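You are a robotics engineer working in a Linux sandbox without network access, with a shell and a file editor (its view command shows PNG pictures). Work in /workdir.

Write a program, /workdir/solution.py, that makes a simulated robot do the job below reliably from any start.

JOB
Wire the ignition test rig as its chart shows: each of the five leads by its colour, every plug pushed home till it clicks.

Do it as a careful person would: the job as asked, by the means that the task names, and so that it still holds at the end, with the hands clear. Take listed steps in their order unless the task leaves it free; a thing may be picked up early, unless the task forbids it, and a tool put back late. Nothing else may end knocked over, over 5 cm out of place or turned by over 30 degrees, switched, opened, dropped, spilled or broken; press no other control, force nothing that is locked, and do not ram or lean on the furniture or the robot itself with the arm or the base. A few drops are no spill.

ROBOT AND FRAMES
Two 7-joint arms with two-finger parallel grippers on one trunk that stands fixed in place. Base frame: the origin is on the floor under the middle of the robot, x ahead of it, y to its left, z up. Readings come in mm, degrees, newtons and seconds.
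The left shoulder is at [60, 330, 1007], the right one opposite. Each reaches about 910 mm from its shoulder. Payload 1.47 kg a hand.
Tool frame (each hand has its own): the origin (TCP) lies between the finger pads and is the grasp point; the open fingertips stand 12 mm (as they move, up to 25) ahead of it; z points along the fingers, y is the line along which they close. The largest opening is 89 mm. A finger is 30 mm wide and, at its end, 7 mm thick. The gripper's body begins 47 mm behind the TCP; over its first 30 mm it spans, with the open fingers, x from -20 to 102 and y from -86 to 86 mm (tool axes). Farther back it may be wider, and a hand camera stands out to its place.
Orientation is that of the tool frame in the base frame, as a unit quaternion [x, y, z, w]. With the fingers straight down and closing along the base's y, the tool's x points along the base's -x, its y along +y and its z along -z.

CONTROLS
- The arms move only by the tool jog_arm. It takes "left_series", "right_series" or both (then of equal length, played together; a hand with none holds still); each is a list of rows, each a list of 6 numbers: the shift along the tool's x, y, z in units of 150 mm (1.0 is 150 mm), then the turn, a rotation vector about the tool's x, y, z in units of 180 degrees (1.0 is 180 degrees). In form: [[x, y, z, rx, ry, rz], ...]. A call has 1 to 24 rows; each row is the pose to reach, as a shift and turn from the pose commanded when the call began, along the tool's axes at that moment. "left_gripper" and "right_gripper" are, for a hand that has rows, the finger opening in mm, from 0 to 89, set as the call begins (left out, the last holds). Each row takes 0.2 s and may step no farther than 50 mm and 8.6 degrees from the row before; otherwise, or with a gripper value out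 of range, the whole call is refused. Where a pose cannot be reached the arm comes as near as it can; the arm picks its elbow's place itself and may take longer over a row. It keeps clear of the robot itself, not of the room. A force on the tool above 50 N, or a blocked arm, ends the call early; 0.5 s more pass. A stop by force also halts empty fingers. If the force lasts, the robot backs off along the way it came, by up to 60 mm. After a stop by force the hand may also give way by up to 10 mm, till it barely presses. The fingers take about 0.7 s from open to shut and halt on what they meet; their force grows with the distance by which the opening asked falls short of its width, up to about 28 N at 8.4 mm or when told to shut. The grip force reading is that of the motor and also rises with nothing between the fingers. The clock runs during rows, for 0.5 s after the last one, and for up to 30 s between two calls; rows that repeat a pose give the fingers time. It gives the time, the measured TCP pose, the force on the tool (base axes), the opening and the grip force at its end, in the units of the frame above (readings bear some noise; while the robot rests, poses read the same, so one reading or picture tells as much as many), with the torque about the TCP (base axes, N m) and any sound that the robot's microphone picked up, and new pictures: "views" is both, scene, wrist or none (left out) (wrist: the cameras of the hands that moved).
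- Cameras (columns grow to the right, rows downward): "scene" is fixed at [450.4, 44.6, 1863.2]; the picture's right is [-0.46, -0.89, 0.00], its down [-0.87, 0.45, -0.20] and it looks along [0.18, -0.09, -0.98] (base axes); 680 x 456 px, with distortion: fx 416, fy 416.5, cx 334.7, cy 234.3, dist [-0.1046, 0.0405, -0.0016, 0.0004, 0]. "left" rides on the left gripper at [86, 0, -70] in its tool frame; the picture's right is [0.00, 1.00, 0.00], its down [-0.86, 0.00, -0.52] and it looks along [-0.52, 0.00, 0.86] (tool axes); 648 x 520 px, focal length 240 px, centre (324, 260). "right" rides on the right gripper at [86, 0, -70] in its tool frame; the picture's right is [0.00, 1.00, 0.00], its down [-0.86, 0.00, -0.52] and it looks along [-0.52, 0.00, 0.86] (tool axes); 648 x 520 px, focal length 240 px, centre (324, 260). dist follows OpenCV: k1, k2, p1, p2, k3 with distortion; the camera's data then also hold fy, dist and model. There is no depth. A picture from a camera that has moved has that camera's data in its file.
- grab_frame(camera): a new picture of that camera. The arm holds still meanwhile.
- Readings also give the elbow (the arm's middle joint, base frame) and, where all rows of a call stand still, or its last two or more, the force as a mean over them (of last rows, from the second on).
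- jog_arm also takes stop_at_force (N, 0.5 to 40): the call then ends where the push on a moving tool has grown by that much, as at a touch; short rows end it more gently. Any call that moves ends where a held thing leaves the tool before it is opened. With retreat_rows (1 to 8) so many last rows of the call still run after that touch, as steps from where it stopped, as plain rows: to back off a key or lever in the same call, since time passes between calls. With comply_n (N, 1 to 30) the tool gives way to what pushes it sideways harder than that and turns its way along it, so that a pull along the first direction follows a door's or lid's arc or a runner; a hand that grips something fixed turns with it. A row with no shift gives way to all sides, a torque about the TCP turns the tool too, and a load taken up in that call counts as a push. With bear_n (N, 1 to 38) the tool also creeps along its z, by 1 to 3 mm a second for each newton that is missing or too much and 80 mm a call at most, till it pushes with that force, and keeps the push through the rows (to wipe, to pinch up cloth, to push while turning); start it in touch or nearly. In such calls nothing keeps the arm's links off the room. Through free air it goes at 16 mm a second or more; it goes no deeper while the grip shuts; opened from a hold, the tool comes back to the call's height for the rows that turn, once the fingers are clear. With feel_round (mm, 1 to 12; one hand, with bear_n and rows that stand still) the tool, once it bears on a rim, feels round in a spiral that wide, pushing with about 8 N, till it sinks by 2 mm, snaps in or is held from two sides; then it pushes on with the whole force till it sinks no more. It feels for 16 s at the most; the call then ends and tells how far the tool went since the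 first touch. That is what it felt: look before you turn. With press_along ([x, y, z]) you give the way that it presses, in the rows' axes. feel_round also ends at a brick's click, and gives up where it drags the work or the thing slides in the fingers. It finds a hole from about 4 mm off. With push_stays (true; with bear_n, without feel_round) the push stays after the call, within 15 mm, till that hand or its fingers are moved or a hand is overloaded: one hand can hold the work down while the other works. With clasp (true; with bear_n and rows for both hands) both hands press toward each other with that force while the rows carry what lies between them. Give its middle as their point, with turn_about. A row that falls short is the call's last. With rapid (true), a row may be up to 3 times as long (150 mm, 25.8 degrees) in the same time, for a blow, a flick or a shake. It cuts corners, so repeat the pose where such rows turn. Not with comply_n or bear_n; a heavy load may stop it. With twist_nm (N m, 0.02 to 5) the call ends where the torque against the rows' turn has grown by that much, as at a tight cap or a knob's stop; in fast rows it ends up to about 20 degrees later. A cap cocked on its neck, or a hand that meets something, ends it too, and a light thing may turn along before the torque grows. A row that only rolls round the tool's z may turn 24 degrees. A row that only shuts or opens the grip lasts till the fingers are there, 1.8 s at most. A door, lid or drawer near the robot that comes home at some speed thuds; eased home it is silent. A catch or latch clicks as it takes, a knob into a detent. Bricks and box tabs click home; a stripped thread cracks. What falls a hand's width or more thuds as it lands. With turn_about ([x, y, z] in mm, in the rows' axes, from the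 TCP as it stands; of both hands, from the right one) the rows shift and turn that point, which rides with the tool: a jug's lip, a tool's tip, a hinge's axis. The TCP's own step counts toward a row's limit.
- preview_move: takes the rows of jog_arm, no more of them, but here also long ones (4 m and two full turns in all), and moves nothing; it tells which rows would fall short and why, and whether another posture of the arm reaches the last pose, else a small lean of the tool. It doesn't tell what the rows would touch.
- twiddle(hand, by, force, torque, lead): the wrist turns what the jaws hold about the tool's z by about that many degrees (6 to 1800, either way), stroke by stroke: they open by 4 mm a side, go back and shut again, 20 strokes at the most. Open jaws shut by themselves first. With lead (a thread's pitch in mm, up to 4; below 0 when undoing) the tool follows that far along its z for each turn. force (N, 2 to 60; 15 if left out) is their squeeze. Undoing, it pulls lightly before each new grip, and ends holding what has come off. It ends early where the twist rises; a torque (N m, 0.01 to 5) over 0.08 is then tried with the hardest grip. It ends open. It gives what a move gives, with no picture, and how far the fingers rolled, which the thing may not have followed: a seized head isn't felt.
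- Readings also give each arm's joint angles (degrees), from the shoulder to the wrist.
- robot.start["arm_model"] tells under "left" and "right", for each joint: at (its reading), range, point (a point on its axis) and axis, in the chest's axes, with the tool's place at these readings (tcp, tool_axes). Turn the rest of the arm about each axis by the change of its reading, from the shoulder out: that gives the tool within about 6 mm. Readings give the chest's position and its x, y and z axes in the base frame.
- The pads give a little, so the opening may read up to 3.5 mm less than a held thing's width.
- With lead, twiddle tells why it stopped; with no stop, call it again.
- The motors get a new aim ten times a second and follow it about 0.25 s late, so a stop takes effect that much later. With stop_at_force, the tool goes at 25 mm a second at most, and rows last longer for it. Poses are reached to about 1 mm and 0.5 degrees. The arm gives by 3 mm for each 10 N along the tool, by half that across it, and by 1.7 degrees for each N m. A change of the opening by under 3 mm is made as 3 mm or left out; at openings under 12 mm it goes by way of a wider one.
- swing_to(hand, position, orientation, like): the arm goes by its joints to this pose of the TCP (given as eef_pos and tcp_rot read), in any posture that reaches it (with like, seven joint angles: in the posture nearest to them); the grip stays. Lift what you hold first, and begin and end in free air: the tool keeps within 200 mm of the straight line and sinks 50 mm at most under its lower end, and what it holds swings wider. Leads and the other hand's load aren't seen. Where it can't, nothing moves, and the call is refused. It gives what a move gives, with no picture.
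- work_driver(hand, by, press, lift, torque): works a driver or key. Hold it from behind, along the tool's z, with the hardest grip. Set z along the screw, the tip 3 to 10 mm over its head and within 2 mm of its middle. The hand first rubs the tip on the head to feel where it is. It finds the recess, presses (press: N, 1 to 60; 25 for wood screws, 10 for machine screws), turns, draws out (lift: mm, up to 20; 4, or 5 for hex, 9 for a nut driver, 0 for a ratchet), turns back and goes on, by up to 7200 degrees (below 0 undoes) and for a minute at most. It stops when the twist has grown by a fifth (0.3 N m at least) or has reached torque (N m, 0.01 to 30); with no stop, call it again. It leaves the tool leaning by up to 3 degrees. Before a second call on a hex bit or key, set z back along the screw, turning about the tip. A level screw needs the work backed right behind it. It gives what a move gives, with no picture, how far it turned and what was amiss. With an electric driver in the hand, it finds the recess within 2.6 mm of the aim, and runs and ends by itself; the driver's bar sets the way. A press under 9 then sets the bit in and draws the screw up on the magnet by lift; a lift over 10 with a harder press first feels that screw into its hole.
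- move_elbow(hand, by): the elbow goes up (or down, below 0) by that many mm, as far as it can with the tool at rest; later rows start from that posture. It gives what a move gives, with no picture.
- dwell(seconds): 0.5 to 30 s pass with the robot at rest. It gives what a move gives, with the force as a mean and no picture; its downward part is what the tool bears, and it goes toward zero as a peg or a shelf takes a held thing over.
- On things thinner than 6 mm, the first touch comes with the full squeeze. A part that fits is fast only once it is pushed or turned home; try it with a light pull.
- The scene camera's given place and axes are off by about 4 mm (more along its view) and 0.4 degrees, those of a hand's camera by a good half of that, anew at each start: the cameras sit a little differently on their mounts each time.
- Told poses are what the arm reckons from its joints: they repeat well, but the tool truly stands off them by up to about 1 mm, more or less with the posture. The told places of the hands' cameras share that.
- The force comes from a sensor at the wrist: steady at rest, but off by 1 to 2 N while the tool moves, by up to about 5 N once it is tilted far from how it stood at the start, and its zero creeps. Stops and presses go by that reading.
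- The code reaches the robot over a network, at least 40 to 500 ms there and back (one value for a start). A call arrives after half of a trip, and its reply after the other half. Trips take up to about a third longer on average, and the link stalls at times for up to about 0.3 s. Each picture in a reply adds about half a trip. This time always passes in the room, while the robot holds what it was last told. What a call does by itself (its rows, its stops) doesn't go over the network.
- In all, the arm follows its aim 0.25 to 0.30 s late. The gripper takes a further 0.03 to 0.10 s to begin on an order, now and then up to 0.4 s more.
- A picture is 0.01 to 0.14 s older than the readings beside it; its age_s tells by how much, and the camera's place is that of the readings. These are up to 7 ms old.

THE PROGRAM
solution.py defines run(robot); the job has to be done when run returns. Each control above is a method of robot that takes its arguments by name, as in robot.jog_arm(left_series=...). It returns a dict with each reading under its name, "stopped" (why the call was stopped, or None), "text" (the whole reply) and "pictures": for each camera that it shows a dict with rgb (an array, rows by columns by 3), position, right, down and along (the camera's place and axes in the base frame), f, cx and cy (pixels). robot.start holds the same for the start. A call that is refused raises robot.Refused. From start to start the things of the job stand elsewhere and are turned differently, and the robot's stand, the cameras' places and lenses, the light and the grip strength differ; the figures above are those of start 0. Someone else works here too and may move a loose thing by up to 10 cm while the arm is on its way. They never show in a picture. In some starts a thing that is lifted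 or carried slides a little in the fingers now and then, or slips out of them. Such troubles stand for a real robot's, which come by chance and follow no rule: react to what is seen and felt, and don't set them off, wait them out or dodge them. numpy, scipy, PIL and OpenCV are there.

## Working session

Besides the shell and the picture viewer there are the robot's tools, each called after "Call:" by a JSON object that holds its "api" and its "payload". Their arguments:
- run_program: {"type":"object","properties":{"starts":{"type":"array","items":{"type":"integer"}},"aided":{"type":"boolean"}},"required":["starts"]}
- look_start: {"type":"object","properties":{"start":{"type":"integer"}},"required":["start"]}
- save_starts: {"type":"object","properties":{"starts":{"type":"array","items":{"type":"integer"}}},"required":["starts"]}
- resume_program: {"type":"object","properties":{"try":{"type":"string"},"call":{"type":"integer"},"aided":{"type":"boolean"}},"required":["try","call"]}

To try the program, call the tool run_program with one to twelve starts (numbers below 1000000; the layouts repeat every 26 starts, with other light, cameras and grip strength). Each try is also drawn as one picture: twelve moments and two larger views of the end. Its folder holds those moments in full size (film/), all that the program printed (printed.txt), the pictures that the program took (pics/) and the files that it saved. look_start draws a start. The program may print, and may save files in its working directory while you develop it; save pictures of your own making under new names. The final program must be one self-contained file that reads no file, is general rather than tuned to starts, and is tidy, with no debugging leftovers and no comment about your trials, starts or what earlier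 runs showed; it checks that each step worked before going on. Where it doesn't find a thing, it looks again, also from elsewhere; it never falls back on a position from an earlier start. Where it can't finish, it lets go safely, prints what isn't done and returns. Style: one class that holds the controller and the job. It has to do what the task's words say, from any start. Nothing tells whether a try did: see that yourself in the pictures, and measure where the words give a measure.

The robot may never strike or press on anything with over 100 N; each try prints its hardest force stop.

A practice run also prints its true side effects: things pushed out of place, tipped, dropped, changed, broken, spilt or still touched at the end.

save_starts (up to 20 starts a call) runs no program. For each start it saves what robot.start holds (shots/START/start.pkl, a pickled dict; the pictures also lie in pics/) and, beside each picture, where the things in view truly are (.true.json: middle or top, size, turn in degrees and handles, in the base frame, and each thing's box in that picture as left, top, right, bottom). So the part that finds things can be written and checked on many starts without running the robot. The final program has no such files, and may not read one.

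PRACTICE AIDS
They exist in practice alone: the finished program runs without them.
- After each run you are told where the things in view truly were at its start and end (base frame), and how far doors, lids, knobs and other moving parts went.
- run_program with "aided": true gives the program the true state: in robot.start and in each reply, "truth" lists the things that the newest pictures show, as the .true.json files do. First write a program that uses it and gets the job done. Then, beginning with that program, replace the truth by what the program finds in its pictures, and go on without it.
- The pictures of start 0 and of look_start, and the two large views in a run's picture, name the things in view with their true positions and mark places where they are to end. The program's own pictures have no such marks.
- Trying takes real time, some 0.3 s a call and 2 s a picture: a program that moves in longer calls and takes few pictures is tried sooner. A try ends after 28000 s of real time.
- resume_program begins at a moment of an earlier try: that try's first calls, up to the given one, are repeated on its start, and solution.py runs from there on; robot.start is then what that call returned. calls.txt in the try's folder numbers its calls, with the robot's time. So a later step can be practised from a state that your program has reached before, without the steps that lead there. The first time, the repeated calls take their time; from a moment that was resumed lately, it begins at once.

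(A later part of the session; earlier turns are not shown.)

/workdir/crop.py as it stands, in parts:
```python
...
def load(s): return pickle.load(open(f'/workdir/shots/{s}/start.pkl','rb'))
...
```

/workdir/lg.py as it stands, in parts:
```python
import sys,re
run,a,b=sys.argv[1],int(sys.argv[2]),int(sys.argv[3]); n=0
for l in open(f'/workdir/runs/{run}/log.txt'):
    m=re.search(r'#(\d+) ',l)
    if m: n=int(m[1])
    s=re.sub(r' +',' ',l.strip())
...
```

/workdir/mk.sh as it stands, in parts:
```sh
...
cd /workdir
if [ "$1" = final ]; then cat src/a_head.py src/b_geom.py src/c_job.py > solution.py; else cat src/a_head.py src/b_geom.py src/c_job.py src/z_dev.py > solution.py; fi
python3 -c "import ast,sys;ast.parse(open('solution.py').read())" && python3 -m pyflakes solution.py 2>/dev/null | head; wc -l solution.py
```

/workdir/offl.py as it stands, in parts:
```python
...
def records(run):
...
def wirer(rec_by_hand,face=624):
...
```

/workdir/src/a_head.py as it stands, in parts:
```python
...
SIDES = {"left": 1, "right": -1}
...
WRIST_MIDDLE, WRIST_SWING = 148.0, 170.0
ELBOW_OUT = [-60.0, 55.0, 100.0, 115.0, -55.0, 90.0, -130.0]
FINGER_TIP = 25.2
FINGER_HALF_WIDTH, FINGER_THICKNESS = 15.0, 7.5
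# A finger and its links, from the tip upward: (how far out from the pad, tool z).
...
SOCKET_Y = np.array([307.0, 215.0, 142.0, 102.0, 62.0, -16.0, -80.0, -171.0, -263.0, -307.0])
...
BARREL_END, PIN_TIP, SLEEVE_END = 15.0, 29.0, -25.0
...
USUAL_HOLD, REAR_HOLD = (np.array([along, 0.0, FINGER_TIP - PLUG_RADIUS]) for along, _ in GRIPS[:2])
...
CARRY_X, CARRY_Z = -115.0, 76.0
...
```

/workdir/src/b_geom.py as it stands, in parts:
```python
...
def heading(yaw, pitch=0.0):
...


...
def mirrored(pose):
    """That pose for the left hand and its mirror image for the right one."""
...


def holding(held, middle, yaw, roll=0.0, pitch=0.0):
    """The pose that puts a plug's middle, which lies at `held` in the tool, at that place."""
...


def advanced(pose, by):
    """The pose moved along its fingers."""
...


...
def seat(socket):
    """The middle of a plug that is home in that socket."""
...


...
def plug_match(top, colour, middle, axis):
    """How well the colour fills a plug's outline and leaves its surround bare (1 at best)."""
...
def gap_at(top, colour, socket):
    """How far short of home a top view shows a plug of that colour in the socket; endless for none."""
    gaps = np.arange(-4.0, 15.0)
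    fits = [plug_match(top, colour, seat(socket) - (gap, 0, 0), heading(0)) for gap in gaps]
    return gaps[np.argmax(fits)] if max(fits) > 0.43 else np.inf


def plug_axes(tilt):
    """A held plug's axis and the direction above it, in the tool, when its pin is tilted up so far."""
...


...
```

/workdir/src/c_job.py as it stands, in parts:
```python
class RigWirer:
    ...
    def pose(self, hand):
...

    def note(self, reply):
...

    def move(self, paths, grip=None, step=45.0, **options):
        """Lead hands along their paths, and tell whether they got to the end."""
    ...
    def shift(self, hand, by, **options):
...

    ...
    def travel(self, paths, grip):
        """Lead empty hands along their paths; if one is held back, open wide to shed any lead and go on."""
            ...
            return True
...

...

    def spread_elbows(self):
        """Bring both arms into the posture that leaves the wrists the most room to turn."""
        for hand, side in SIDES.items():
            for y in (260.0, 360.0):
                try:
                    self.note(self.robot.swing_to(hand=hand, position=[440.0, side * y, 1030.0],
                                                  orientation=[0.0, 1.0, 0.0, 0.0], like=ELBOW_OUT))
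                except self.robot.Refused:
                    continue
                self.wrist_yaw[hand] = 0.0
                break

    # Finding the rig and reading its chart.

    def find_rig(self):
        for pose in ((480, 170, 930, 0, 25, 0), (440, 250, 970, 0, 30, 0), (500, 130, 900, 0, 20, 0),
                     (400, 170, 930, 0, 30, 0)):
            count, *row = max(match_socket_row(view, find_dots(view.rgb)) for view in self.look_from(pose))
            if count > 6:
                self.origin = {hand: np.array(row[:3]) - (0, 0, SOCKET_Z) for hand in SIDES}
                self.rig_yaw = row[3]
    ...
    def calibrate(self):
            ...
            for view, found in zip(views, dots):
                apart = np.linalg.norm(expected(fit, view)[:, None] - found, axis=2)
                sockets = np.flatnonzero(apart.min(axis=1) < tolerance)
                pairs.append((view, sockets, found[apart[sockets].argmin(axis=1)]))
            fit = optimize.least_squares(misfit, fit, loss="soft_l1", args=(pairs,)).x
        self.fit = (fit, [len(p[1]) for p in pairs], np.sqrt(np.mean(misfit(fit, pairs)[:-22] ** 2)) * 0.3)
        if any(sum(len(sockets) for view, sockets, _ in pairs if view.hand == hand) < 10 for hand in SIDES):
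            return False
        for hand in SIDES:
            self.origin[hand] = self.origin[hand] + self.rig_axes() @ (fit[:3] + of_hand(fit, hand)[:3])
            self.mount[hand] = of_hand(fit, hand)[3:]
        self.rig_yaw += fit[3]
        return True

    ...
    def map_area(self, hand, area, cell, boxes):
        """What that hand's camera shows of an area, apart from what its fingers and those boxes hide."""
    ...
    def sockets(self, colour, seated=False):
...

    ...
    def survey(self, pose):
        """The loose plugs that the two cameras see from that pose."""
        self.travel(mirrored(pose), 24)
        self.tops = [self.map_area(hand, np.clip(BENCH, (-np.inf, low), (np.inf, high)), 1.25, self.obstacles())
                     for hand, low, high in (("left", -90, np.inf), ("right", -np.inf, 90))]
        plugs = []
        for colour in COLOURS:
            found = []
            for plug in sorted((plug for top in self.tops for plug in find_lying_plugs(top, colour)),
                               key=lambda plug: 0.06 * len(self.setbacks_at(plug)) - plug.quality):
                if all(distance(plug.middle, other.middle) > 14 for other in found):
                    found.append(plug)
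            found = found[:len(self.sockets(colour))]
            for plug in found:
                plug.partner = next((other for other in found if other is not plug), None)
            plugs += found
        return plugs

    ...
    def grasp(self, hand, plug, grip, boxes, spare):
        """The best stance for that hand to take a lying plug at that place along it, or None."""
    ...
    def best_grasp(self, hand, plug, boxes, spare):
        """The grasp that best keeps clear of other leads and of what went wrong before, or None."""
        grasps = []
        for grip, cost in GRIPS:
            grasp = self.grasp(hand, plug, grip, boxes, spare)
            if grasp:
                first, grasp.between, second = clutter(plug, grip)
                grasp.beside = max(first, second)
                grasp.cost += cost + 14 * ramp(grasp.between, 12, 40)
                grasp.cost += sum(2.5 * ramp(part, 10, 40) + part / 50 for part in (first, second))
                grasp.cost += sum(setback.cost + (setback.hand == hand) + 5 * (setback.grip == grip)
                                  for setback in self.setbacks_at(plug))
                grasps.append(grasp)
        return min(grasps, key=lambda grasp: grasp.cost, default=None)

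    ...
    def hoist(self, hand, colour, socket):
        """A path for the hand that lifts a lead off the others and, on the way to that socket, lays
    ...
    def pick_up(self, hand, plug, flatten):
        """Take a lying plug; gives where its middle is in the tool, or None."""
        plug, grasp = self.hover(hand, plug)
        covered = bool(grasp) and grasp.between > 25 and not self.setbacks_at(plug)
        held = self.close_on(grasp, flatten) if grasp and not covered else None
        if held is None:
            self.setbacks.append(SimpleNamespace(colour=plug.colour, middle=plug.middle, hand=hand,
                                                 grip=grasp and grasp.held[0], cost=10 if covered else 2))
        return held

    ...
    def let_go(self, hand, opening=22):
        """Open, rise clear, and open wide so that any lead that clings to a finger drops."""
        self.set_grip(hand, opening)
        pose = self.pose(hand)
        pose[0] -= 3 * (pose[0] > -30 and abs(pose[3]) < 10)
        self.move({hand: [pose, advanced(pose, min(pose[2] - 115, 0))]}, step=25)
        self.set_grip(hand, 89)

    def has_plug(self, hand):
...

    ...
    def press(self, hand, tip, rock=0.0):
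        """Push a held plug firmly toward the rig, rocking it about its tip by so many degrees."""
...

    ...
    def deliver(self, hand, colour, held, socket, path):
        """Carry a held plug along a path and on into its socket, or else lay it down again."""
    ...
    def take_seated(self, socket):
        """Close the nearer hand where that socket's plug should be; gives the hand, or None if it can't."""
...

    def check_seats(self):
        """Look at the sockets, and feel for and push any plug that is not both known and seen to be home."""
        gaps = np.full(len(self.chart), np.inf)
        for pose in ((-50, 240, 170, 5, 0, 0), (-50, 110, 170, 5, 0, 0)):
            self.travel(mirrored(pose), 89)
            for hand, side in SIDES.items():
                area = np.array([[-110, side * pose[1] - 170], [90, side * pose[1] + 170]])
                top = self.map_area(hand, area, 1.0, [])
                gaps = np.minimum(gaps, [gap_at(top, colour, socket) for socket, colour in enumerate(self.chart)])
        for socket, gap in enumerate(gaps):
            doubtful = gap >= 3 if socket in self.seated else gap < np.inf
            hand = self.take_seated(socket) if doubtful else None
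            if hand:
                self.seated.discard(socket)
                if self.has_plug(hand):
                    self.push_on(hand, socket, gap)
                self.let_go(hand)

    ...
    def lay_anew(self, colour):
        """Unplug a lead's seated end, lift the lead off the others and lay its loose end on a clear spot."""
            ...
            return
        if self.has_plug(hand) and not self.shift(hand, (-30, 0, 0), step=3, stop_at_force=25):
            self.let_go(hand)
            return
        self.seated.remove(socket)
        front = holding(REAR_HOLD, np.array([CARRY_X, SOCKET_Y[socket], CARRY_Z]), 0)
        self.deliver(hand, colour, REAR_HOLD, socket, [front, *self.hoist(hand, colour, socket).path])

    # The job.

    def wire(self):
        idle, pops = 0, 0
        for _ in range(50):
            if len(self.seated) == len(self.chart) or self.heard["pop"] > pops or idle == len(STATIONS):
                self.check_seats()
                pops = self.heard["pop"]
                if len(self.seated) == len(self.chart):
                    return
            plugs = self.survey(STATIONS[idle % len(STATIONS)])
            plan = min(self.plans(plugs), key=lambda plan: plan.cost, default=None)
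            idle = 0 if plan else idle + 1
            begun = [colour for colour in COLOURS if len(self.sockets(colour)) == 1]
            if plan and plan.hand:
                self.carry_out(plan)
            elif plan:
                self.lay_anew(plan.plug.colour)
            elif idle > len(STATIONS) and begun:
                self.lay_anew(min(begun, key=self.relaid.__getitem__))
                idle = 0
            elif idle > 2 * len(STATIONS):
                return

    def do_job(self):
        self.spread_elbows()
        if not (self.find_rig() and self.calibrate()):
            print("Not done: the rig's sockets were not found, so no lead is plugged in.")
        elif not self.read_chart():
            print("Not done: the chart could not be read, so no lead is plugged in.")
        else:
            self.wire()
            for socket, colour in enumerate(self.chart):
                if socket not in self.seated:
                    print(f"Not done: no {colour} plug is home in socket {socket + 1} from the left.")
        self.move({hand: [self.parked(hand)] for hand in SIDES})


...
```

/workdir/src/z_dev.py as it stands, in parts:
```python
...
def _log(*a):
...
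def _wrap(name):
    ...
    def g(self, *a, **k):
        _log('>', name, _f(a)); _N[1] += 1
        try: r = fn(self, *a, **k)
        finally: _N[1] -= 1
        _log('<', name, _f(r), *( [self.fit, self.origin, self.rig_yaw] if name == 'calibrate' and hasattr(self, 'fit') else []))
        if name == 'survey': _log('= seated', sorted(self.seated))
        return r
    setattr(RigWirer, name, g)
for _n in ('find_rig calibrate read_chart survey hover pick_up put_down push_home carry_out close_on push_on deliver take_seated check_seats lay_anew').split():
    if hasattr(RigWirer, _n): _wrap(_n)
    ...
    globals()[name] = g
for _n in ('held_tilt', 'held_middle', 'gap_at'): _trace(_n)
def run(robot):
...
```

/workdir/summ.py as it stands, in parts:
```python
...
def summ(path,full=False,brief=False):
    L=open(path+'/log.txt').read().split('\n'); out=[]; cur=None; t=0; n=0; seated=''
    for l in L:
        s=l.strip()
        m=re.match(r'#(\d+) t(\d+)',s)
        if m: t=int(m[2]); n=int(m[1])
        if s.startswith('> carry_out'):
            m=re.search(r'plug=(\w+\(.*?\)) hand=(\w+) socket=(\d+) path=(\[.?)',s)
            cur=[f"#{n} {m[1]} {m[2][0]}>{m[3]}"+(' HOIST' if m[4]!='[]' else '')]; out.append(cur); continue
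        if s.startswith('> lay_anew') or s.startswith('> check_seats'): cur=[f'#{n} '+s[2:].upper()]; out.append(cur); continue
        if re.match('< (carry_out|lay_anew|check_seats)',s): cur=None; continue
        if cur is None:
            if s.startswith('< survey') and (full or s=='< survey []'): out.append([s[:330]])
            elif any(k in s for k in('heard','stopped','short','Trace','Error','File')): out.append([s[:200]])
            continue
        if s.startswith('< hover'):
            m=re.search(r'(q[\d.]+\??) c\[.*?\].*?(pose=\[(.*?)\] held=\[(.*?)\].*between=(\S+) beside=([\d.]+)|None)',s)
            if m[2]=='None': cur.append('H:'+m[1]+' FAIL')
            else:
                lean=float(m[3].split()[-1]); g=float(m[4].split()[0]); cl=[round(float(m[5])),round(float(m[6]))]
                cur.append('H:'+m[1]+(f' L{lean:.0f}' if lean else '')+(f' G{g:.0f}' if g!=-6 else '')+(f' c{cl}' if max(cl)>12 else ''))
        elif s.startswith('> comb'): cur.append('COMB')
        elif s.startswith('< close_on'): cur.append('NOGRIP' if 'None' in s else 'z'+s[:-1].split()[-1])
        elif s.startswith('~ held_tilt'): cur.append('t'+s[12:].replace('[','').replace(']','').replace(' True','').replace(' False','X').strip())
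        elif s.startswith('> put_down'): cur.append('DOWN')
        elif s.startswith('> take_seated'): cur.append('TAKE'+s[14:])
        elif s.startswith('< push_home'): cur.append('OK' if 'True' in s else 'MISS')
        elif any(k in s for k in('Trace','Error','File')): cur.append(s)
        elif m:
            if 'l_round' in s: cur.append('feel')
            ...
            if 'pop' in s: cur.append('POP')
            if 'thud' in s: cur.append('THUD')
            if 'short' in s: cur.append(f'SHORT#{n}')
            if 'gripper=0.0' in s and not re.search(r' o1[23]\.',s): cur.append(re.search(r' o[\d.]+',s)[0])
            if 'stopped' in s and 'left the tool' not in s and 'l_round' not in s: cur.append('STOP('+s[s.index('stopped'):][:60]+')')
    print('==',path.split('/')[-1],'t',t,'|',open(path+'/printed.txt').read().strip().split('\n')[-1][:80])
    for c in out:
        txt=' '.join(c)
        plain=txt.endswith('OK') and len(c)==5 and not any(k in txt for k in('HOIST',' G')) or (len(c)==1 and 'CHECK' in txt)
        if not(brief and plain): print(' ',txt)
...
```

```bash
cd /workdir && cat offl.py; cat see.py; ls runs/015_start2/pics | head -8; grep -n "calls\|sound\|heard" runs/015_start2/calls.txt | head; sed -n 1,5p runs/015_start2/calls.txt | cut -c1-300
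```

```text
"""offline: rebuild views from a run's log"""
import re,sys,glob,numpy as np,cv2,json
from see import picmap,rd,save,up
import crop
G={}
exec(open('/workdir/src/a_head.py').read()+open('/workdir/src/b_geom.py').read()+open('/workdir/src/c_job.py').read(),G)
globals().update({k:v for k,v in G.items() if not k.startswith('__')})
def records(run):
    txt=open(f'/workdir/runs/{run}/log.txt').read(); cal=txt.split('< calibrate')[1].split('\n>')[0]
    f=np.array(re.search(r'array\(\[(.*?)\]',cal,re.S)[1].replace('\n','').split(','),float)
    mount=dict(left=f[7:13],right=f[16:22]); pm=picmap(run); pose={}; op={}; ctx=[]; seated=[]; out=[]
    for l in txt.split('\n'):
        s=l.strip()
        for h,p,o in re.findall(r' ([lr]) \[(.*?)\] F\[.*?\] o([\d.]+)',l): pose[h]=np.array(p.split(),float); op[h]=float(o)
        if s.startswith('> '): ctx.append(s)
        elif s.startswith('< ') and ctx: ctx.pop()
        if '= seated' in l: seated=eval(re.search(r'\[.*?\]',l)[0])
        if '> carry_out' in l: sock=int(re.search(r'socket=(\d+)',l)[1])
        if '< push_home True' in l: seated=seated+[sock]
        m=re.match(r'#(\d+) pic (\w+)',s)
        if m and int(m[1]) in pm: out.append(SimpleNamespace(n=int(m[1]),hand=m[2],pose=pose.get(m[2][0]),opening=op.get(m[2][0]),ctx=ctx[-1] if ctx else '',file=pm[int(m[1])],mount=mount[m[2]],seated=list(seated)))
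    return out
def wirer(rec_by_hand,face=624):
    w=RigWirer.__new__(RigWirer); w.seated=set(list(rec_by_hand.values())[0].seated); w.readings={f'{h}_opening':r.opening for h,r in rec_by_hand.items()}
    w.pose=lambda h: rec_by_hand[h].pose
    def view(h):
        r=rec_by_hand[h]; p=crop.pic(r.file)
        v=remounted(SimpleNamespace(hand=h,rgb=p['rgb'],f=p['f'],centre=np.array([p['cx'],p['cy']])-0.5,position=CAMERA_PLACE,axes=CAMERA_AXES),r.mount)
        v.position,v.axes=placed(v.position,r.pose),v.axes@turned(*r.pose[3:]).T
        return v
    w.view=view; w.move=lambda *a,**k: True; w.setbacks=[]; w.misses=Counter(); w.relaid=Counter(); w.snags=Counter(); w.travel=w.move
    w.chart=tuple("yellow green yellow blue black green red blue black red".split())
    return w
def surveys(run):
    R=[r for r in records(run) if r.ctx.startswith('> survey')]
    return [dict(left=a,right=b) for a,b in zip(R[::2],R[1::2])]
def draw(w,plugs,extra=None):
    a,b=w.tops; cell=a.cell
    H=a.rgb.shape[0]; W=int((BENCH[1,1]-BENCH[0,1])/cell)+1; im=np.zeros((H,W,3),np.uint8)
    k=int(-BENCH[0,1]/cell); im[:,:k]=b.rgb[:,:k]; j=int(90/cell); n=min(a.rgb.shape[1]-j,W-k); im[:,k:k+n]=a.rgb[:,j:j+n]
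    im=np.ascontiguousarray(im[::-1,::-1]); px=lambda p:(int(W-1-(p[1]-BENCH[0,1])/cell),int(H-1-(p[0]-BENCH[0,0])/cell))
    for p in plugs:
        cv2.line(im,px(p.middle),px(p.middle+30*heading(p.yaw)),(255,255,255),1)
        cv2.putText(im,','.join(f'{c:.0f}' for c in clutter(p,-6)),px(p.middle+(12,20,0)),0,0.4,(255,255,255),1)
    if extra: extra(im,px)
    return im[int(90/cell):]
if __name__=='__main__':
    ims=[]
    for a in sys.argv[1:]:
        run,ns=a.split(':'); S=surveys(run)
        for n in ns.split(','):
            s=min(S,key=lambda s:abs(s['left'].n-int(n))); w=wirer(s); im=draw(w,w.survey(STATIONS[0])); cv2.putText(im,f"{run[9:]}:{s['left'].n}",(4,14),0,0.5,(255,255,0),1); ims.append(im)
    crop.grid(ims,'a',2)
from crop import *
import re
def picmap(run):
    f=[x for x in sorted(glob.glob(f'/workdir/runs/{run}/pics/*.png'),key=lambda p:(int(p.split('/')[-1].split('_')[0]),p)) if not x.split('/')[-1].startswith('000')]
    n=[int(m[1]) for m in re.finditer(r'#(\d+) pic',open(f'/workdir/runs/{run}/log.txt').read())]
    return dict(zip(n,f))
def near(m,n): return m[min(k for k in m if k>=n)] if n<=max(m) else m[max(m)]
if __name__=='__main__':
    # see.py cols zoom box run:n,n,n ...
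    cols=int(sys.argv[1]); k=float(sys.argv[2]); box=None if sys.argv[3]=='-' else [int(v) for v in sys.argv[3].split(',')]
    ims=[]
    for a in sys.argv[4:]:
        run,ns=a.split(':'); m=picmap(run)
        for n in ns.split(','):
            im=rd(near(m,int(n)))[::-1,::-1]
            if box: im=im[box[1]:box[3],box[0]:box[2]]
            im=np.ascontiguousarray(up(im,k) if k!=1 else im); cv2.putText(im,f'{run[9:]}:{n}',(4,14),0,0.5,(255,255,0),1); ims.append(im)
    grid(ims,'a',cols)
000_left.json
000_left.png
000_right.json
000_right.png
000_scene.json
000_scene.png
005_left.json
005_left.png
1 4.2 s swing_to
2 8.2 s swing_to
3 10.2 s jog_arm
4 10.3 s grab_frame
5 10.4 s grab_frame
```

```bash
cd /workdir && cat > t7.py <<'E'
from offl import *
run=sys.argv[1]
R=[r for r in records(run) if r.ctx.startswith(('> survey','> check_seats','> hover'))]
for r in R:
    w=wirer({r.hand:r})
    out=[]
    for s in r.seated:
        if abs(SOCKET_Y[s]-r.pose[1])>170: continue
        area=np.array([[-110,SOCKET_Y[s]-90],[90,SOCKET_Y[s]+90]])
        top=w.map_area(r.hand,area,1.0,[])
        gaps=np.arange(-4,10,0.5); fits=[plug_match(top,w.chart[s],seat(s)-(g,0,0),heading(0)) for g in gaps]
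        if max(fits)>.43: out.append(f'{s}:{gaps[np.argmax(fits)]:.1f}')
    if out: print(r.n,r.hand[0],r.ctx[2:7],' '.join(out))
E
python3 t7.py 015_start2
```

```text
72 l surve 4:-0.5
87 l surve 4:-1.5
90 r hover 8:9.0
106 l surve 4:-0.5
107 r surve 7:-1.0
109 l hover 4:-0.5
124 l surve 4:0.0 1:-1.0
125 r surve 7:0.0
127 r hover 7:-1.0
142 l surve 1:-1.0 4:-1.0
143 r surve 7:-0.5
145 r hover 1:-1.5 4:-1.5
154 l surve 1:-1.0 4:-1.0
155 r surve 7:-1.0
157 l hover 4:-2.0
169 l surve 1:1.5 4:-1.5
170 r surve 7:-0.5
193 l check 1:1.5
194 r check 7:-1.5 8:-0.5
196 l check 1:1.5 4:-0.5 5:-1.5
197 r check 5:-1.0 7:-2.0 8:-1.0
199 l surve 1:2.0 4:-0.5
200 r surve 7:-0.5
202 l hover 1:3.0 4:-2.0 5:-2.5
217 l surve 1:2.0 4:-0.5 3:-1.5
218 r surve 7:-0.5
220 l hover 1:2.5
237 l surve 1:2.5 3:-1.0 4:-1.0 0:-1.5
238 r surve 7:-1.0
240 l hover 1:0.5 3:-2.0
262 l surve 0:-2.0 1:2.0 3:-1.5 4:-1.5
263 r surve 7:-1.0
265 r hover 3:-1.5 4:-2.0 5:-1.5
287 l surve 0:-1.5 1:2.0 3:-1.5 4:-1.0
288 r surve 7:-1.0 9:0.0
290 l hover 1:2.0 2:-1.0 3:-0.5 4:-0.5 5:1.0
302 l surve 0:-2.0 1:2.0 3:-1.5 4:-1.0
303 r surve 7:-1.0 9:-1.0
305 l hover 1:2.5 2:-1.0 3:-1.0 4:-1.0
317 l surve 0:-2.0 1:1.5 3:-1.5 4:-1.0
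318 r surve 7:-1.0 9:0.0
320 l hover 1:3.0 2:5.5 3:9.5
336 l check 0:-2.0 1:1.5 2:-2.0 3:-1.5
337 r check 7:-1.5 8:-1.0 9:-0.5 6:-1.0
339 l check 1:1.5 2:-2.0 3:-1.5 4:-0.5 5:-1.5
340 r check 5:-1.0 7:-1.5 8:-0.5 6:-0.5
```

```bash
cd /workdir && python3 lg.py 015_start7 236 242 330; echo; python3 lg.py 015_start8 135 152 330; python3 - <<'E'
import pickle
s=pickle.load(open('/workdir/shots/0/start.pkl','rb'))
for h in ('left','right'):
    print(h,[(j['range']) for j in s['arm_model'][h]['joints']] if 'joints' in s['arm_model'][h] else s['arm_model'][h])
E
cat reach.py | head -50
```

```text
#236 t602 l [-150. 189.2 239.7 5.3 0.1 -0.1] F[-0.7, -0.4, 0.4] o23.6 | r [-149.9 -189.9 240.4 -5.3 -0. 0.1] F[-0.6, -0.5, -0.2] o24.4 g24.0 g24.0
< survey [red(-181,248,75 q0.85 c[34, 0, 0])]
> carry_out [{plug=red(-181,248,75 q0.85 c[34, 0, 0]) hand=right socket=9 path=[] cost=9.0}]
#239 t608 l [-273.5 457.6 261.3 9.9 -0.3 0.3] F[-0.7, -0.1, -0.1] o23.6 | r [-185.5 231.6 145.1 71.3 -0.2 -0. ] F[-0.7, -0.7, 0.1] o24.4 g24.0 g24.0 ['right hand out of reach, approached as far as the arm can: row 10 (row 10: joint 7 at its end (1 is at the shoulder); short by 11.0 mm and 2.0 degrees)']
#240 t611 l [-273.6 457.7 261.3 9.9 -0.3 0.3] F[-0.8, -0.3, 0.2] o88.8 | r [-184.5 231.3 145.5 71.5 -0.2 -0. ] F[-0.9, -0.7, 0.0] o88.8 g89.0 g89.0
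#241 t612 l [-273.4 456.9 260.3 10.3 0.2 -0.1] F[-0.4, -0.1, 0.0] o23.6 | r [-184.2 231.9 138.5 71.7 0.1 -0.1] F[-0.6, -0.5, 0.4] o23.6 g24.0 g24.0 ['right hand out of reach, approached as far as the arm can: row 1 (row 1: joint 7 at its end (1 is at the shoulder); short by 37.0 mm and 2.0 degrees)']
< hover [red(-181,248,75 q0.85 c[34, 0, 0]) None]
#242 t615 l [-151.7 188.8 238.5 4.8 -0. -0.1] F[-0.7, 0.1, -0.2] o23.6 | r [-150.3 -190.2 240.2 -5.2 -0. 0. ] F[-0.4, -0.6, 0.0] o23.6 g24.0 g24.0

#135 t330 l [-149.8 189.5 239.6 5.2 -0. 0. ] F[0.3, -0.5, -0.1] o23.7 | r [-149.9 -190.1 238.7 -5.2 0.3 0.1] F[-0.3, -0.3, 0.0] o23.7 g24.0 g24.0
< survey [red(-141,247,81 q0.81 c[0, 8, 192]) red(-149,-198,-95 q0.78 c[0, 0, 0]) black(-106,266,92 q0.78 c[0, 0, 3]) black(-81,-277,-86 q0.70 c[0, 0, 0])]
> carry_out [{plug=red(-149,-198,-95 q0.78 c[0, 0, 0]) hand=right socket=9 path=[] cost=21.0}]
#138 t334 l [-225.4 407.4 259.5 9.8 -0.2 0.1] F[0.2, -0.4, 0.2] o23.7 | r [-149.9 -192.9 103.2 -95.1 0.3 -0.2] F[-0.5, -0.1, 0.0] o23.7 g24.0 g24.0
< hover [red(-149,-199,-95 q0.84 c[0, 0, 0]) 
#140 t336 r [-148.2 -192.4 45.5 -95. -0. 0.3] F[-0.4, -0.2, -0.1] o23.7 g24.0
#141 t339 r [-148.8 -193.4 24. -95. -0.2 -0.3] F[-0.6, 0.2, 0.5] o23.7 f2.5
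#142 t340 r [-148.7 -193.5 24. -95. -0.2 -0.3] F[-0.5, -0.1, 0.2] o23.7
#143 t342 r [-148.8 -193.4 24. -95. -0.2 -0.3] F[-0.4, 0.0, 0.2] o12.9 g0.0
< close_on [-6. 0. 19.1]
#144 t356 r [ -45.2 -305.1 57.2 -0.8 0.1 -0.9] F[-0.5, 0.0, 0.1] o12.9 f6
~ held_tilt [2.9 True]
~ held_middle [2.9 None] [-6.6 -0. 18.3]
#146 t357 r [ -45.2 -305.1 57.2 -0.8 0.1 -0.9] F[-0.8, 0.0, -0.1] o12.9 f6 ['right hand out of reach, approached as far as the arm can: row 1 (row 1: joint 3, 7 at its end (1 is at the shoulder); short by 5.0 mm and 4.0 degrees)']
#147 t358 r [ -44. -303.9 55.9 -0.7 -0.9 -1.2] F[-0.2, 0.5, 0.1] o12.9 f6 ['right hand out of reach, approached as far as the arm can: row 1 (row 1: joint 3, 7 at its end (1 is at the shoulder); short by 4.0 mm and 2.0 degrees)']
#148 t361 r [ -30.2 -305.4 55.1 -1.3 -2.5 -1.6] F[-3.0, -1.1, -1.4] o12.9 f6 ['right hand out of reach, approached as far as the arm can: row 12 (row 12: joint 3, 7 at its end (1 is at the shoulder); short by 3.0 mm and 1.0 degrees)']
#149 t364 r [ -18.7 -305.7 54.4 -1.4 -3.1 -1.6] F[-0.7, -1.8, -2.6] o12.9 f19.511447291497518 ['heard: snap']
< push_home True
#150 t366 r [ -18.2 -304.4 55.8 -0.9 -2.5 -1.3] F[-0.6, 0.0, 0.1] o21.6 g22.0
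#151 t368 r [ -19.2 -303.3 114.7 -0.9 -2.5 -1.3] F[-0.6, 0.0, 0.1] o21.6
#152 t369 r [ -19.1 -303.3 114.6 -0.9 -2.5 -1.3] F[-0.6, 0.0, 0.2] o88.3 g89.0
left {'at': [39.68, -14.12, -13.61, 114.6, -3.34, 79.16, -152.89], 'range': [[-175.0, 175.0], [-116.0, 118.0], [-175.0, 175.0], [-3.0, 181.0], [-175.0, 175.0], [-95.0, 178.0], [-175.0, 175.0]], 'point': [[60.0, 330.0, 0.0], [60.0, 330.0, 0.0], [5.0, 375.6, 284.1], [51.0, 353.6, 296.6], [365.5, 197.8, 308.1], [365.5, 197.8, 308.1], [433.1, 163.1, 211.1]], 'axis': [[0.0, 0.0, -1.0], [0.6385, 0.7696, 0.0], [0.1878, -0.1558, -0.9698], [0.4449, 0.8938, -0.0574], [-0.8744, 0.4473, 0.1882], [0.4554, 0.8903, -0.0002], [0.0002, 0.0001, 1.0]], 'slides': [False, False, False, False, False, False, False], 'tcp': [433.1, 163.1, 61.3], 'tool_axes': [[-1.0, -0.0003, 0.0002], [-0.0003, 1.0, -0.0001], [-0.0002, -0.0001, -1.0]]}
right {'at': [84.3, -25.27, -49.52, 115.94, -19.24, 81.52, -139.42], 'range': [[-175.0, 175.0], [-116.0, 118.0], [-175.0, 175.0], [-3.0, 181.0], [-175.0, 175.0], [-95.0, 178.0], [-175.0, 175.0]], 'point': [[60.0, -330.0, 0.0], [60.0, -330.0, 0.0], [47.6, -454.4, 265.0], [90.4, -427.7, 279.5], [372.5, -219.8, 301.8], [372.5, -219.8, 301.8], [430.4, -170.4, 204.9]], 'axis': [[0.0, 0.0, 1.0], [-0.9951, 0.0993, 0.0], [-0.0424, -0.4247, 0.9043], [-0.5777, 0.7489, 0.3247], [0.7516, 0.6432, -0.1463], [-0.6504, 0.7596, -0.0013], [0.0017, -0.0003, -1.0]], 'slides': [False, False, False, False, False, False, False], 'tcp': [430.6, -170.4, 55.1], 'tool_axes': [[-1.0, 0.0002, -0.0017], [0.0002, 1.0, -0.0003], [0.0017, -0.0003, -1.0]]}
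from base import *
from crop import load
am=load(0)['arm_model']['left']
P=np.array(am['point']); print(np.linalg.norm(np.diff(np.vstack([P,am['tcp']]),axis=0),axis=1))
def margin(p,R,side=1):
    sh=np.array([60,330*side,1007.]); w=p-247*R[:,2]-sh
    a=w@R[:,2]; r=np.sqrt(w@w-a*a)
    return 648.8-np.hypot(a,r-76)
for xr in (725,675,625):
  print('rig x',xr)
  for pitch in (0,10,15,20,25,30):
    for roll in (0,-15,-30):
        R=ori(0,pitch,roll); row=[]
        for y in (400,300,200,100,0,-100,-200):
            row.append(margin(np.array([xr-17,y,778])-19*R[:,2],R))
        print(pitch,roll,np.round(row), R[:,2].round(2))
```

```bash
cd /workdir && cp -r src src_v3 && python3 - <<'E'
import re
p='src/c_job.py'; s=open(p).read()
def rep(a,b,cnt=1):
    global s
    assert s.count(a)==cnt,(a,s.count(a)); s=s.replace(a,b)

# posture reset
a=s.index('    def spread_elbows(self):'); b=s.index('    # Finding the rig and reading its chart.')
s=s[:a]+'''    def spread_elbow(self, hand):
        """Bring an arm into the posture that leaves its wrist the most room to turn."""
        for y in (260.0, 360.0):
            try:
                self.note(self.robot.swing_to(hand=hand, position=[440.0, SIDES[hand] * y, 1030.0],
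                                              orientation=[0.0, 1.0, 0.0, 0.0], like=ELBOW_OUT))
            except self.robot.Refused:
                continue
            self.wrist_yaw[hand] = 0.0
            return

    def take_station(self, pose):
        """Bring both hands to that pose and its mirror image, and mend a posture that has drifted."""
        self.travel(mirrored(pose), 24)
        for hand in SIDES:
            if np.abs(np.subtract(self.readings[f"{hand}_joint angles"], ELBOW_OUT)).max() > POSTURE_DRIFT:
                self.spread_elbow(hand)
                self.travel({hand: mirrored(pose)[hand]}, 24)

'''+s[b:]
rep('''        self.travel(mirrored(pose), 24)
        self.tops =''','''        self.take_station(pose)
        self.tops =''')
rep('''        self.spread_elbows()
        if not''','''        for hand in SIDES:
            self.spread_elbow(hand)
        if not''')

# setbacks
rep('''setback.cost + (setback.hand == hand) + 5 * (setback.grip == grip)
                                  for setback''','''setback.costs[hand] + 5 * (setback.grip == grip) for setback''')
rep('''            self.setbacks.append(SimpleNamespace(colour=plug.colour, middle=plug.middle, hand=hand,
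                                                 grip=grasp and grasp.held[0], cost=10 if covered else 2))''',
'''            costs = dict.fromkeys(SIDES, 10 if covered else 2)
            costs[hand] += 1 if grasp else 7
            self.setbacks.append(SimpleNamespace(colour=plug.colour, middle=plug.middle,
                                                 grip=grasp and grasp.held[0], costs=costs))''')

# let go
rep('''        pose[0] -= 3 * (pose[0] > -30 and abs(pose[3]) < 10)
        self.move({hand: [pose, advanced(pose, min(pose[2] - 115, 0))]}, step=25)''',
'''        above = advanced(pose, min(pose[2] - 115, 0))
        if pose[0] > -35 and abs(pose[3]) < 10:
            pose[0] -= 3
            above[0] = min(above[0], pose[0])
        self.move({hand: [pose, above]}, step=25)''')

a=s.index('    def check_seats(self):'); b=s.index('    # The job.')
s=s[:a]+'''    def seat_gaps(self):
        """How far short of home each socket's plug is seen to be; endless where none is seen."""
        sights = []
        for pose in ((-50, 240, 170, 5, 0, 0), (-50, 110, 170, 5, 0, 0)):
            self.travel(mirrored(pose), 89)
            for hand, side in SIDES.items():
                area = np.array([[-110, side * pose[1] - 170], [90, side * pose[1] + 170]])
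                top = self.map_area(hand, area, 1.0, [])
                sights.append([gap_at(top, colour, socket) for socket, colour in enumerate(self.chart)])
        gaps = np.ma.masked_invalid(sights).mean(axis=0).filled(np.inf)
        return gaps - min(np.median(gaps), -1.0)

    def check_seats(self):
        """Push on every plug that is not both known and seen to be home, and replug any that stays out."""
        pushed = set()
        for _ in range(3):
            gaps = dict(enumerate(self.seat_gaps()))
            stuck = [socket for socket in pushed & self.seated if 4.5 < gaps[socket] < np.inf]
            doubtful = [socket for socket, gap in gaps.items()
                        if socket not in pushed and (gap > 1.5 if socket in self.seated else gap < np.inf)]
            if not stuck and not doubtful:
                return
            for socket in stuck:
                self.replug(socket)
            for socket in doubtful:
                self.push_on(socket, gaps[socket])
            pushed.update(doubtful)

    def push_on(self, socket, gap):
        """Feel for the plug in a socket and push it home; it is seen to be short by about that gap."""
        hand = self.take_seated(socket)
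        if hand is None:
            return
        self.seated.discard(socket)
        if self.has_plug(hand):
            clicks = self.heard["snap"]
            tip = REAR_HOLD + (PIN_TIP - min(gap, 14)) * plug_axes(0)[0]
            self.press(hand, tip)
            if self.heard["snap"] == clicks and 4.5 < gap < np.inf:
                self.press(hand, tip, rock=3.5)
            self.seated.add(socket)
        self.let_go(hand)

    def replug(self, socket):
        """Pull a plug and plug it in again; on the way, a loose far end is lifted off the other leads
        and laid on a clear spot."""
        colour = self.chart[socket]
        loose = bool(self.sockets(colour))
        self.relaid[colour] += 1
        self.snags[colour] = 0
        hand = self.take_seated(socket)
        if hand is None:
            return
        if self.has_plug(hand) and not self.shift(hand, (-30, 0, 0), step=3, stop_at_force=25):
            self.let_go(hand)
            return
        self.seated.remove(socket)
        front = holding(REAR_HOLD, np.array([CARRY_X, SOCKET_Y[socket], CARRY_Z]), 0)
        path = [front, *self.hoist(hand, colour, socket).path] if loose else [front]
        self.deliver(hand, colour, REAR_HOLD, socket, path)

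'''+s[b:]
rep("self.lay_anew(plan.plug.colour)","self.replug(*self.sockets(plan.plug.colour, seated=True))")
rep("self.lay_anew(min(begun, key=self.relaid.__getitem__))","self.replug(*self.sockets(min(begun, key=self.relaid.__getitem__), seated=True))")
open(p,'w').write(s)

p='src/b_geom.py'; s=open(p).read()
rep("gaps = np.arange(-4.0, 15.0)","gaps = np.arange(-4.0, 15.0, 0.5)")
open(p,'w').write(s)
p='src/a_head.py'; s=open(p).read()
rep("ELBOW_OUT = [-60.0, 55.0, 100.0, 115.0, -55.0, 90.0, -130.0]\n","ELBOW_OUT = [-60.0, 55.0, 100.0, 115.0, -55.0, 90.0, -130.0]\nPOSTURE_DRIFT = 55.0\n")
open(p,'w').write(s)
p='src/z_dev.py'; s=open(p).read()
rep("check_seats lay_anew'","check_seats replug seat_gaps spread_elbow'")
rep("if name == 'survey': _log('= seated', sorted(self.seated))","if name == 'survey': _log('= seated', sorted(self.seated), 'J', *[np.round(self.readings[h + '_joint angles']).astype(int) for h in SIDES])")
rep("for _n in ('held_tilt', 'held_middle', 'gap_at')","for _n in ('held_tilt', 'held_middle')")
open(p,'w').write(s)
p='summ.py'; s=open(p).read()
rep("s.startswith('> lay_anew') or","s.startswith(('> lay_anew','> replug')) or")
rep("'< (carry_out|lay_anew|check_seats)'","'< (carry_out|lay_anew|replug|check_seats)'")
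rep("elif s.startswith('> comb'): cur.append('COMB')","elif s.startswith('< seat_gaps'): cur.append(re.sub(' +',' ',s[12:]))")
rep("elif any(k in s for k in('heard','stopped','short','Trace','Error','File')): out","elif s.startswith('> spread_elbow') and n>3: out.append([f'#{n} '+s[2:]])\n            elif any(k in s for k in('heard','stopped','short','Trace','Error','File')): out")
rep(" or (len(c)==1 and 'CHECK' in txt)","")
open(p,'w').write(s)
E
./mk.sh; python3 - <<'E'
import pickle
s=pickle.load(open('/workdir/shots/0/start.pkl','rb')); print([k for k in s])
E
grep -rn "joint" runs/00[1-6]*/log.txt runs/00[1-6]*/printed.txt 2>/dev/null | cut -c1-220 | head -12
```

```text
1201 solution.py
['stopped', 'text', 'clock', 'left_eef_pos', 'left_tcp_rot', 'left_wrist_force', 'left_torque', 'left_opening', 'left_grip_force', 'left_joint angles', 'left_elbow', 'right_eef_pos', 'right_tcp_rot', 'right_wrist_force', 'right_torque', 'right_opening', 'right_grip_force', 'right_joint angles', 'right_elbow', 'chest position', 'chest axes', 'pictures', 'arm_model']
runs/003_start0/printed.txt:10:left_joint angles: [33.7, 10.2, -20.4, 107.9, 4.0, 62.6, -168.2]
runs/003_start0/printed.txt:18:right_joint angles: [63.4, 15.3, -53.3, 107.8, 13.6, 63.5, -175.1]
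runs/003_start0/printed.txt:20:left joints allow a turn about the tool's z of: [10.0, -360.0]
runs/003_start0/printed.txt:21:right joints allow a turn about the tool's z of: [360.0, 0.0]
runs/003_start0/printed.txt:24:['stopped', 'text', 'clock', 'left_eef_pos', 'left_tcp_rot', 'left_wrist_force', 'left_torque', 'left_opening', 'left_grip_force', 'left_joint angles', 'left_elbow', 'right_eef_pos', 'right
```

Call:
{"api": "run_program", "payload": {"starts": [8]}}

```text
start 8: the program ran to its end; ended at 959 s after 390 calls; force stops 0; side effects: none; picture: runs/016_start8/film.png
truly, at the start (base frame, mm): black lead middle [533.0, 6.0, 742.0]; black plug middle [520.0, 280.0, 746.0], turned 3.0 degrees; black plug middle [545.0, -268.0, 746.0], turned -177.0 degrees; blue lead middle [477.0, -94.0, 742.0]; blue plug middle [518.0, 150.0, 746.0], turned -9.0 degrees; blue plug middle [433.0, -338.0, 746.0], turned 171.0 degrees; red lead middle [486.0, 35.0, 743.0]; red plug middle [488.0, 260.0, 746.0], turned -1.0 degrees; red plug middle [475.0, -187.0, 746.0], turned 166.0 degrees; green lead middle [564.0, -185.0, 743.0]; green plug middle [516.0, 37.0, 746.0], turned 165.0 degrees; green plug middle [620.0, -406.0, 746.0], turned -166.0 degrees; yellow lead middle [562.0, 177.0, 743.0]; yellow plug middle [552.0, 372.0, 746.0], turned 3.0 degrees; yellow plug middle [570.0, -17.0, 746.0], turned -177.0 degrees
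truly, at the end (base frame, mm): black lead middle [495.0, -70.0, 754.0]; black plug middle [612.0, 75.0, 777.0], turned -137.0 degrees; black plug middle [612.0, -250.0, 777.0], turned -110.0 degrees; blue lead middle [498.0, -27.0, 759.0]; blue plug middle [612.0, 115.0, 777.0], turned 99.0 degrees; blue plug middle [612.0, -158.0, 777.0], turned -91.0 degrees; red lead middle [507.0, -178.0, 756.0]; red plug middle [612.0, -67.0, 777.0], turned -89.0 degrees; red plug middle [612.0, -294.0, 777.0], turned 89.0 degrees; green lead middle [510.0, 93.0, 763.0]; green plug middle [611.0, 228.0, 777.0], turned 91.0 degrees; green plug middle [612.0, -3.0, 777.0], turned -91.0 degrees; yellow lead middle [513.0, 237.0, 760.0]; yellow plug middle [612.0, 320.0, 777.0], turned 99.0 degrees; yellow plug middle [611.0, 155.0, 777.0], turned -91.0 degrees; orange shop t-shirt middle [658.0, -617.0, 784.0], its own corners (two of the hem, then the upper outer ends) [[650.0, -523.0, 743.0], [676.0, -627.0, 742.0], [529.0, -536.0, 752.0], [717.0, -548.0, 741.0]], the middle of its top edge [626.0, -727.0, 745.0], 12% lying open
seated 10
```

```bash
cd /workdir; python3 summ.py '016_*' | cut -c1-200; grep "= seated" runs/016_start8/log.txt | sed 's/.*J//' | tr -s ' '
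```

```text
== 016_start8 t 959 | seated 10
  #24 yellow(-73,357,92 q0.86 c[0, 0, 0]) l>0 H:q0.89 z19.1 t1.2 OK
  #42 yellow(-72,3,-59 q0.86 c[11, 0, 0]) r>2 H:q0.89 c[0, 14] z23.1 t15.3X OK
  #60 blue(-106,136,80 q0.84 c[19, 0, 0]) l>3 H:q0.88 c[0, 100] z22.9 t-0.1 OK
  #78 blue(-187,-319,-95 q0.84 c[0, 0, 0]) r>7 H:q0.86 z19.1 t1.1 OK
  #96 green(-108,23,92 q0.85 c[0, 0, 0]) l>1 HOIST H:q0.88 c[2, 109] z22.9 t2.3 t2.3 OK
  #122 spread_elbow [left]
  #124 green(-189,-147,-82 q0.84 c[0, 0, 0]) r>5 H:q0.87 z19.1 t2.3 OK
  #142 black(-80,-280,-85 q0.69 c[0, 0, 0]) r>8 H:q0.83 z19.1 t1.1 OK
  #160 black(-107,215,80 q0.78 c[33, 1, 0]) l>4 H:q0.80 G13 z19.1 DOWN
  #175 REPLUG [8] TAKE[8] POP t-0.8 OK
  #193 CHECK_SEATS [] [ 0. 0. -0.2 -0.2 inf -0.2 inf -1. 0. inf]
  #200 black(-176,57,61 q0.85 c[139, 23, 18]) l>4 H:q0.85 G-13 c[15, 173] NOGRIP
  #211 red(-161,-175,-40 q0.78 c[0, 0, 0]) r>9 H:q0.85 z19.1 t1.5 OK
  #229 red(-148,75,86 q0.81 c[0, 2, 40]) l>6 H:q0.86 c[1, 52] z22.7 DOWN
  #247 black(-202,60,52 q0.81 c[9, 0, 0]) l>4 H:q0.85 c[0, 16] z22.4 t-1.7 t-1.3 feel OK
  #271 REPLUG [9] TAKE[9] POP t-0.2 OK
  #289 CHECK_SEATS [] [ 0. 0.2 0.2 0. 0.5 1. inf -1. 0. 0. ]
  #296 red(-159,31,65 q0.67 c[114, 76, 56]) l>6 H:q0.59 G21 c[16, 79] z23.4 DOWN
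  #314 REPLUG [9] TAKE[9] POP t-0.2 OK
  #331 CHECK_SEATS [] [ 0. 0.2 -0.2 -0.5 0.5 1.8 inf -0.8 0. 0. ] TAKE[5] [ 0. 0.2 -0.2 0. 0.5 -0.5 inf -0.8 0. 0. ]
  #351 red(-177,-36,41 q0.70 c[28, 70, 74]) l>6 H:q0.72 G21 z19.1 DOWN
  #366 red(-120,-63,27 q0.80 c[0, 0, 0]) l>6 H:q0.86 z19.1 t0.8 OK
  #383 CHECK_SEATS [] [ 0. 0.2 0. 0. 0.5 -0.2 0. -0.8 0. -0.5]
 [ -68 54 110 118 -50 87 -119] [ -64 52 108 117 -49 86 -116]
 [ -69 50 109 119 -47 85 -121] [ -63 52 108 117 -49 86 -117]
 [ -69 51 109 119 -48 85 -120] [ -66 47 107 118 -45 82 -120]
 [ -72 46 108 120 -44 81 -123] [ -65 48 107 118 -46 83 -119]
 [ -71 46 108 119 -43 82 -123] [ -66 45 106 118 -43 81 -120]
 [ -69 50 109 119 -47 85 -121] [ -66 45 107 118 -44 81 -120]
 [ -68 51 109 118 -48 86 -120] [ -70 38 106 119 -37 76 -125]
 [ -69 51 109 119 -48 85 -120] [ -73 33 106 120 -33 74 -128]
 [ -70 48 108 119 -45 83 -122] [ -73 34 106 119 -34 74 -128]
 [ -68 54 109 118 -50 87 -119] [ -63 53 108 117 -49 87 -117]
 [ -68 52 109 118 -49 86 -120] [ -63 53 108 117 -49 87 -116]
 [ -68 53 109 119 -49 86 -119] [ -65 49 107 117 -46 84 -119]
 [ -70 50 108 119 -46 84 -121] [ -64 50 107 117 -47 84 -118]
 [ -74 41 108 120 -40 78 -126] [ -65 50 107 118 -47 84 -118]
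 [ -71 47 108 119 -45 82 -122] [ -60 60 110 117 -54 92 -113]
 [ -71 46 108 119 -44 82 -123] [ -61 58 109 116 -53 91 -114]
 [ -68 54 109 118 -50 88 -119] [ -58 66 112 116 -59 98 -110]
 [ -69 50 109 119 -47 85 -120] [ -58 66 112 116 -58 97 -110]
```

```bash
cd /workdir && python3 offl.py 016_start8:160,175,200,229,247,271,296,314,351,366
```

```text
Traceback (most recent call last):
  File "/workdir/offl.py", line 52, in <module>
    s=min(S,key=lambda s:abs(s['left'].n-int(n))); w=wirer(s); im=draw(w,w.survey(STATIONS[0])); cv2.putText(im,f"{run[9:]}:{s['left'].n}",(4,14),0,0.5,(255,255,0),1); ims.append(im)
                                                                         ~~~~~~~~^^^^^^^^^^^^^
  File "<string>", line 704, in survey
  File "<string>", line 610, in take_station
KeyError: 'left_joint angles'
```

View /workdir/v/a.png

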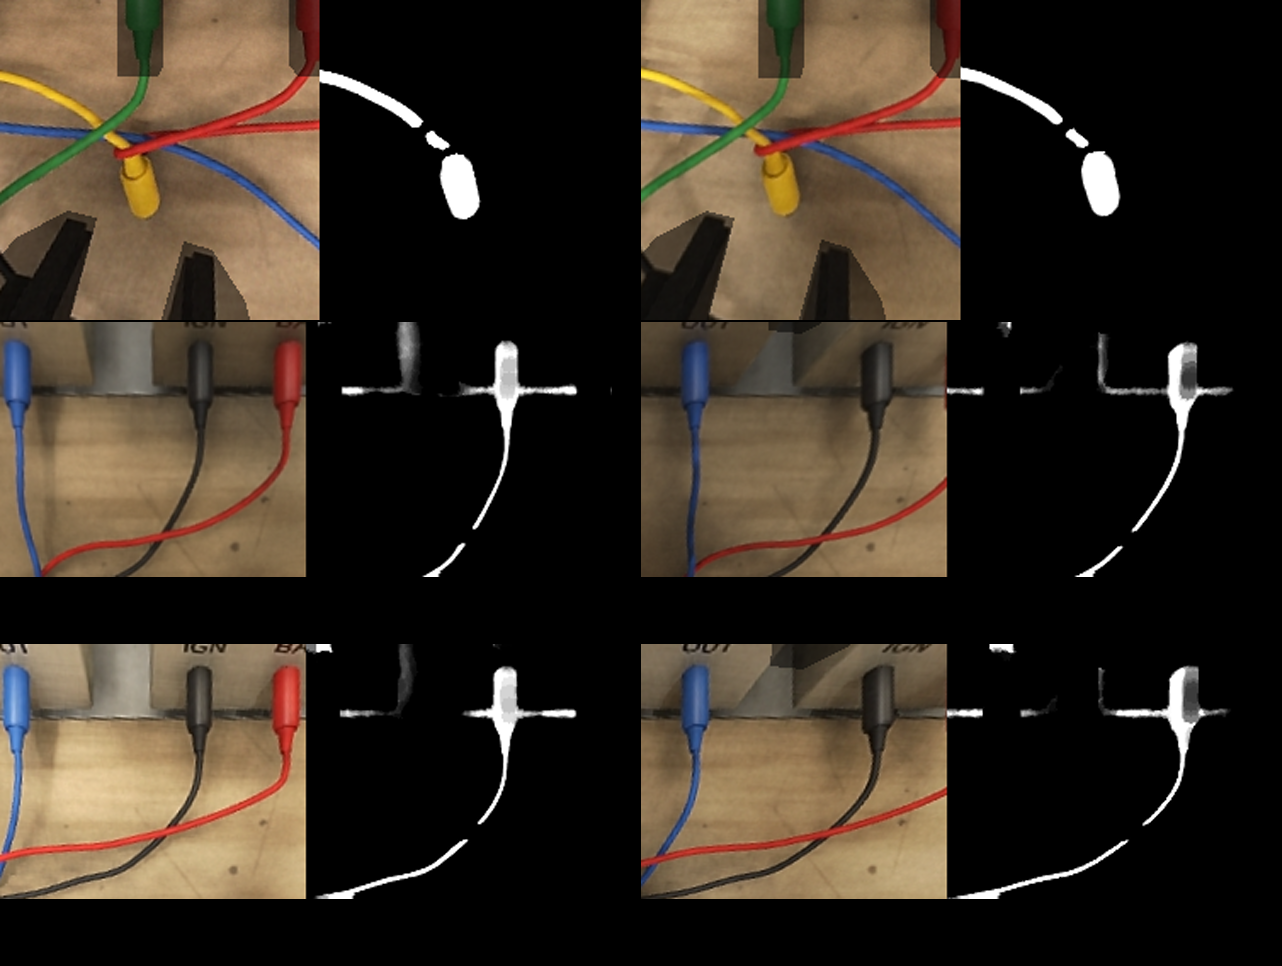

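```bash
cd /workdir && sed -i 's/w.travel=w.move/w.travel=w.move; w.take_station=w.move/' offl.py && python3 offl.py 016_start8:160,175,200,229,247,271,296,314,351,366
```

```text
(no output)
```

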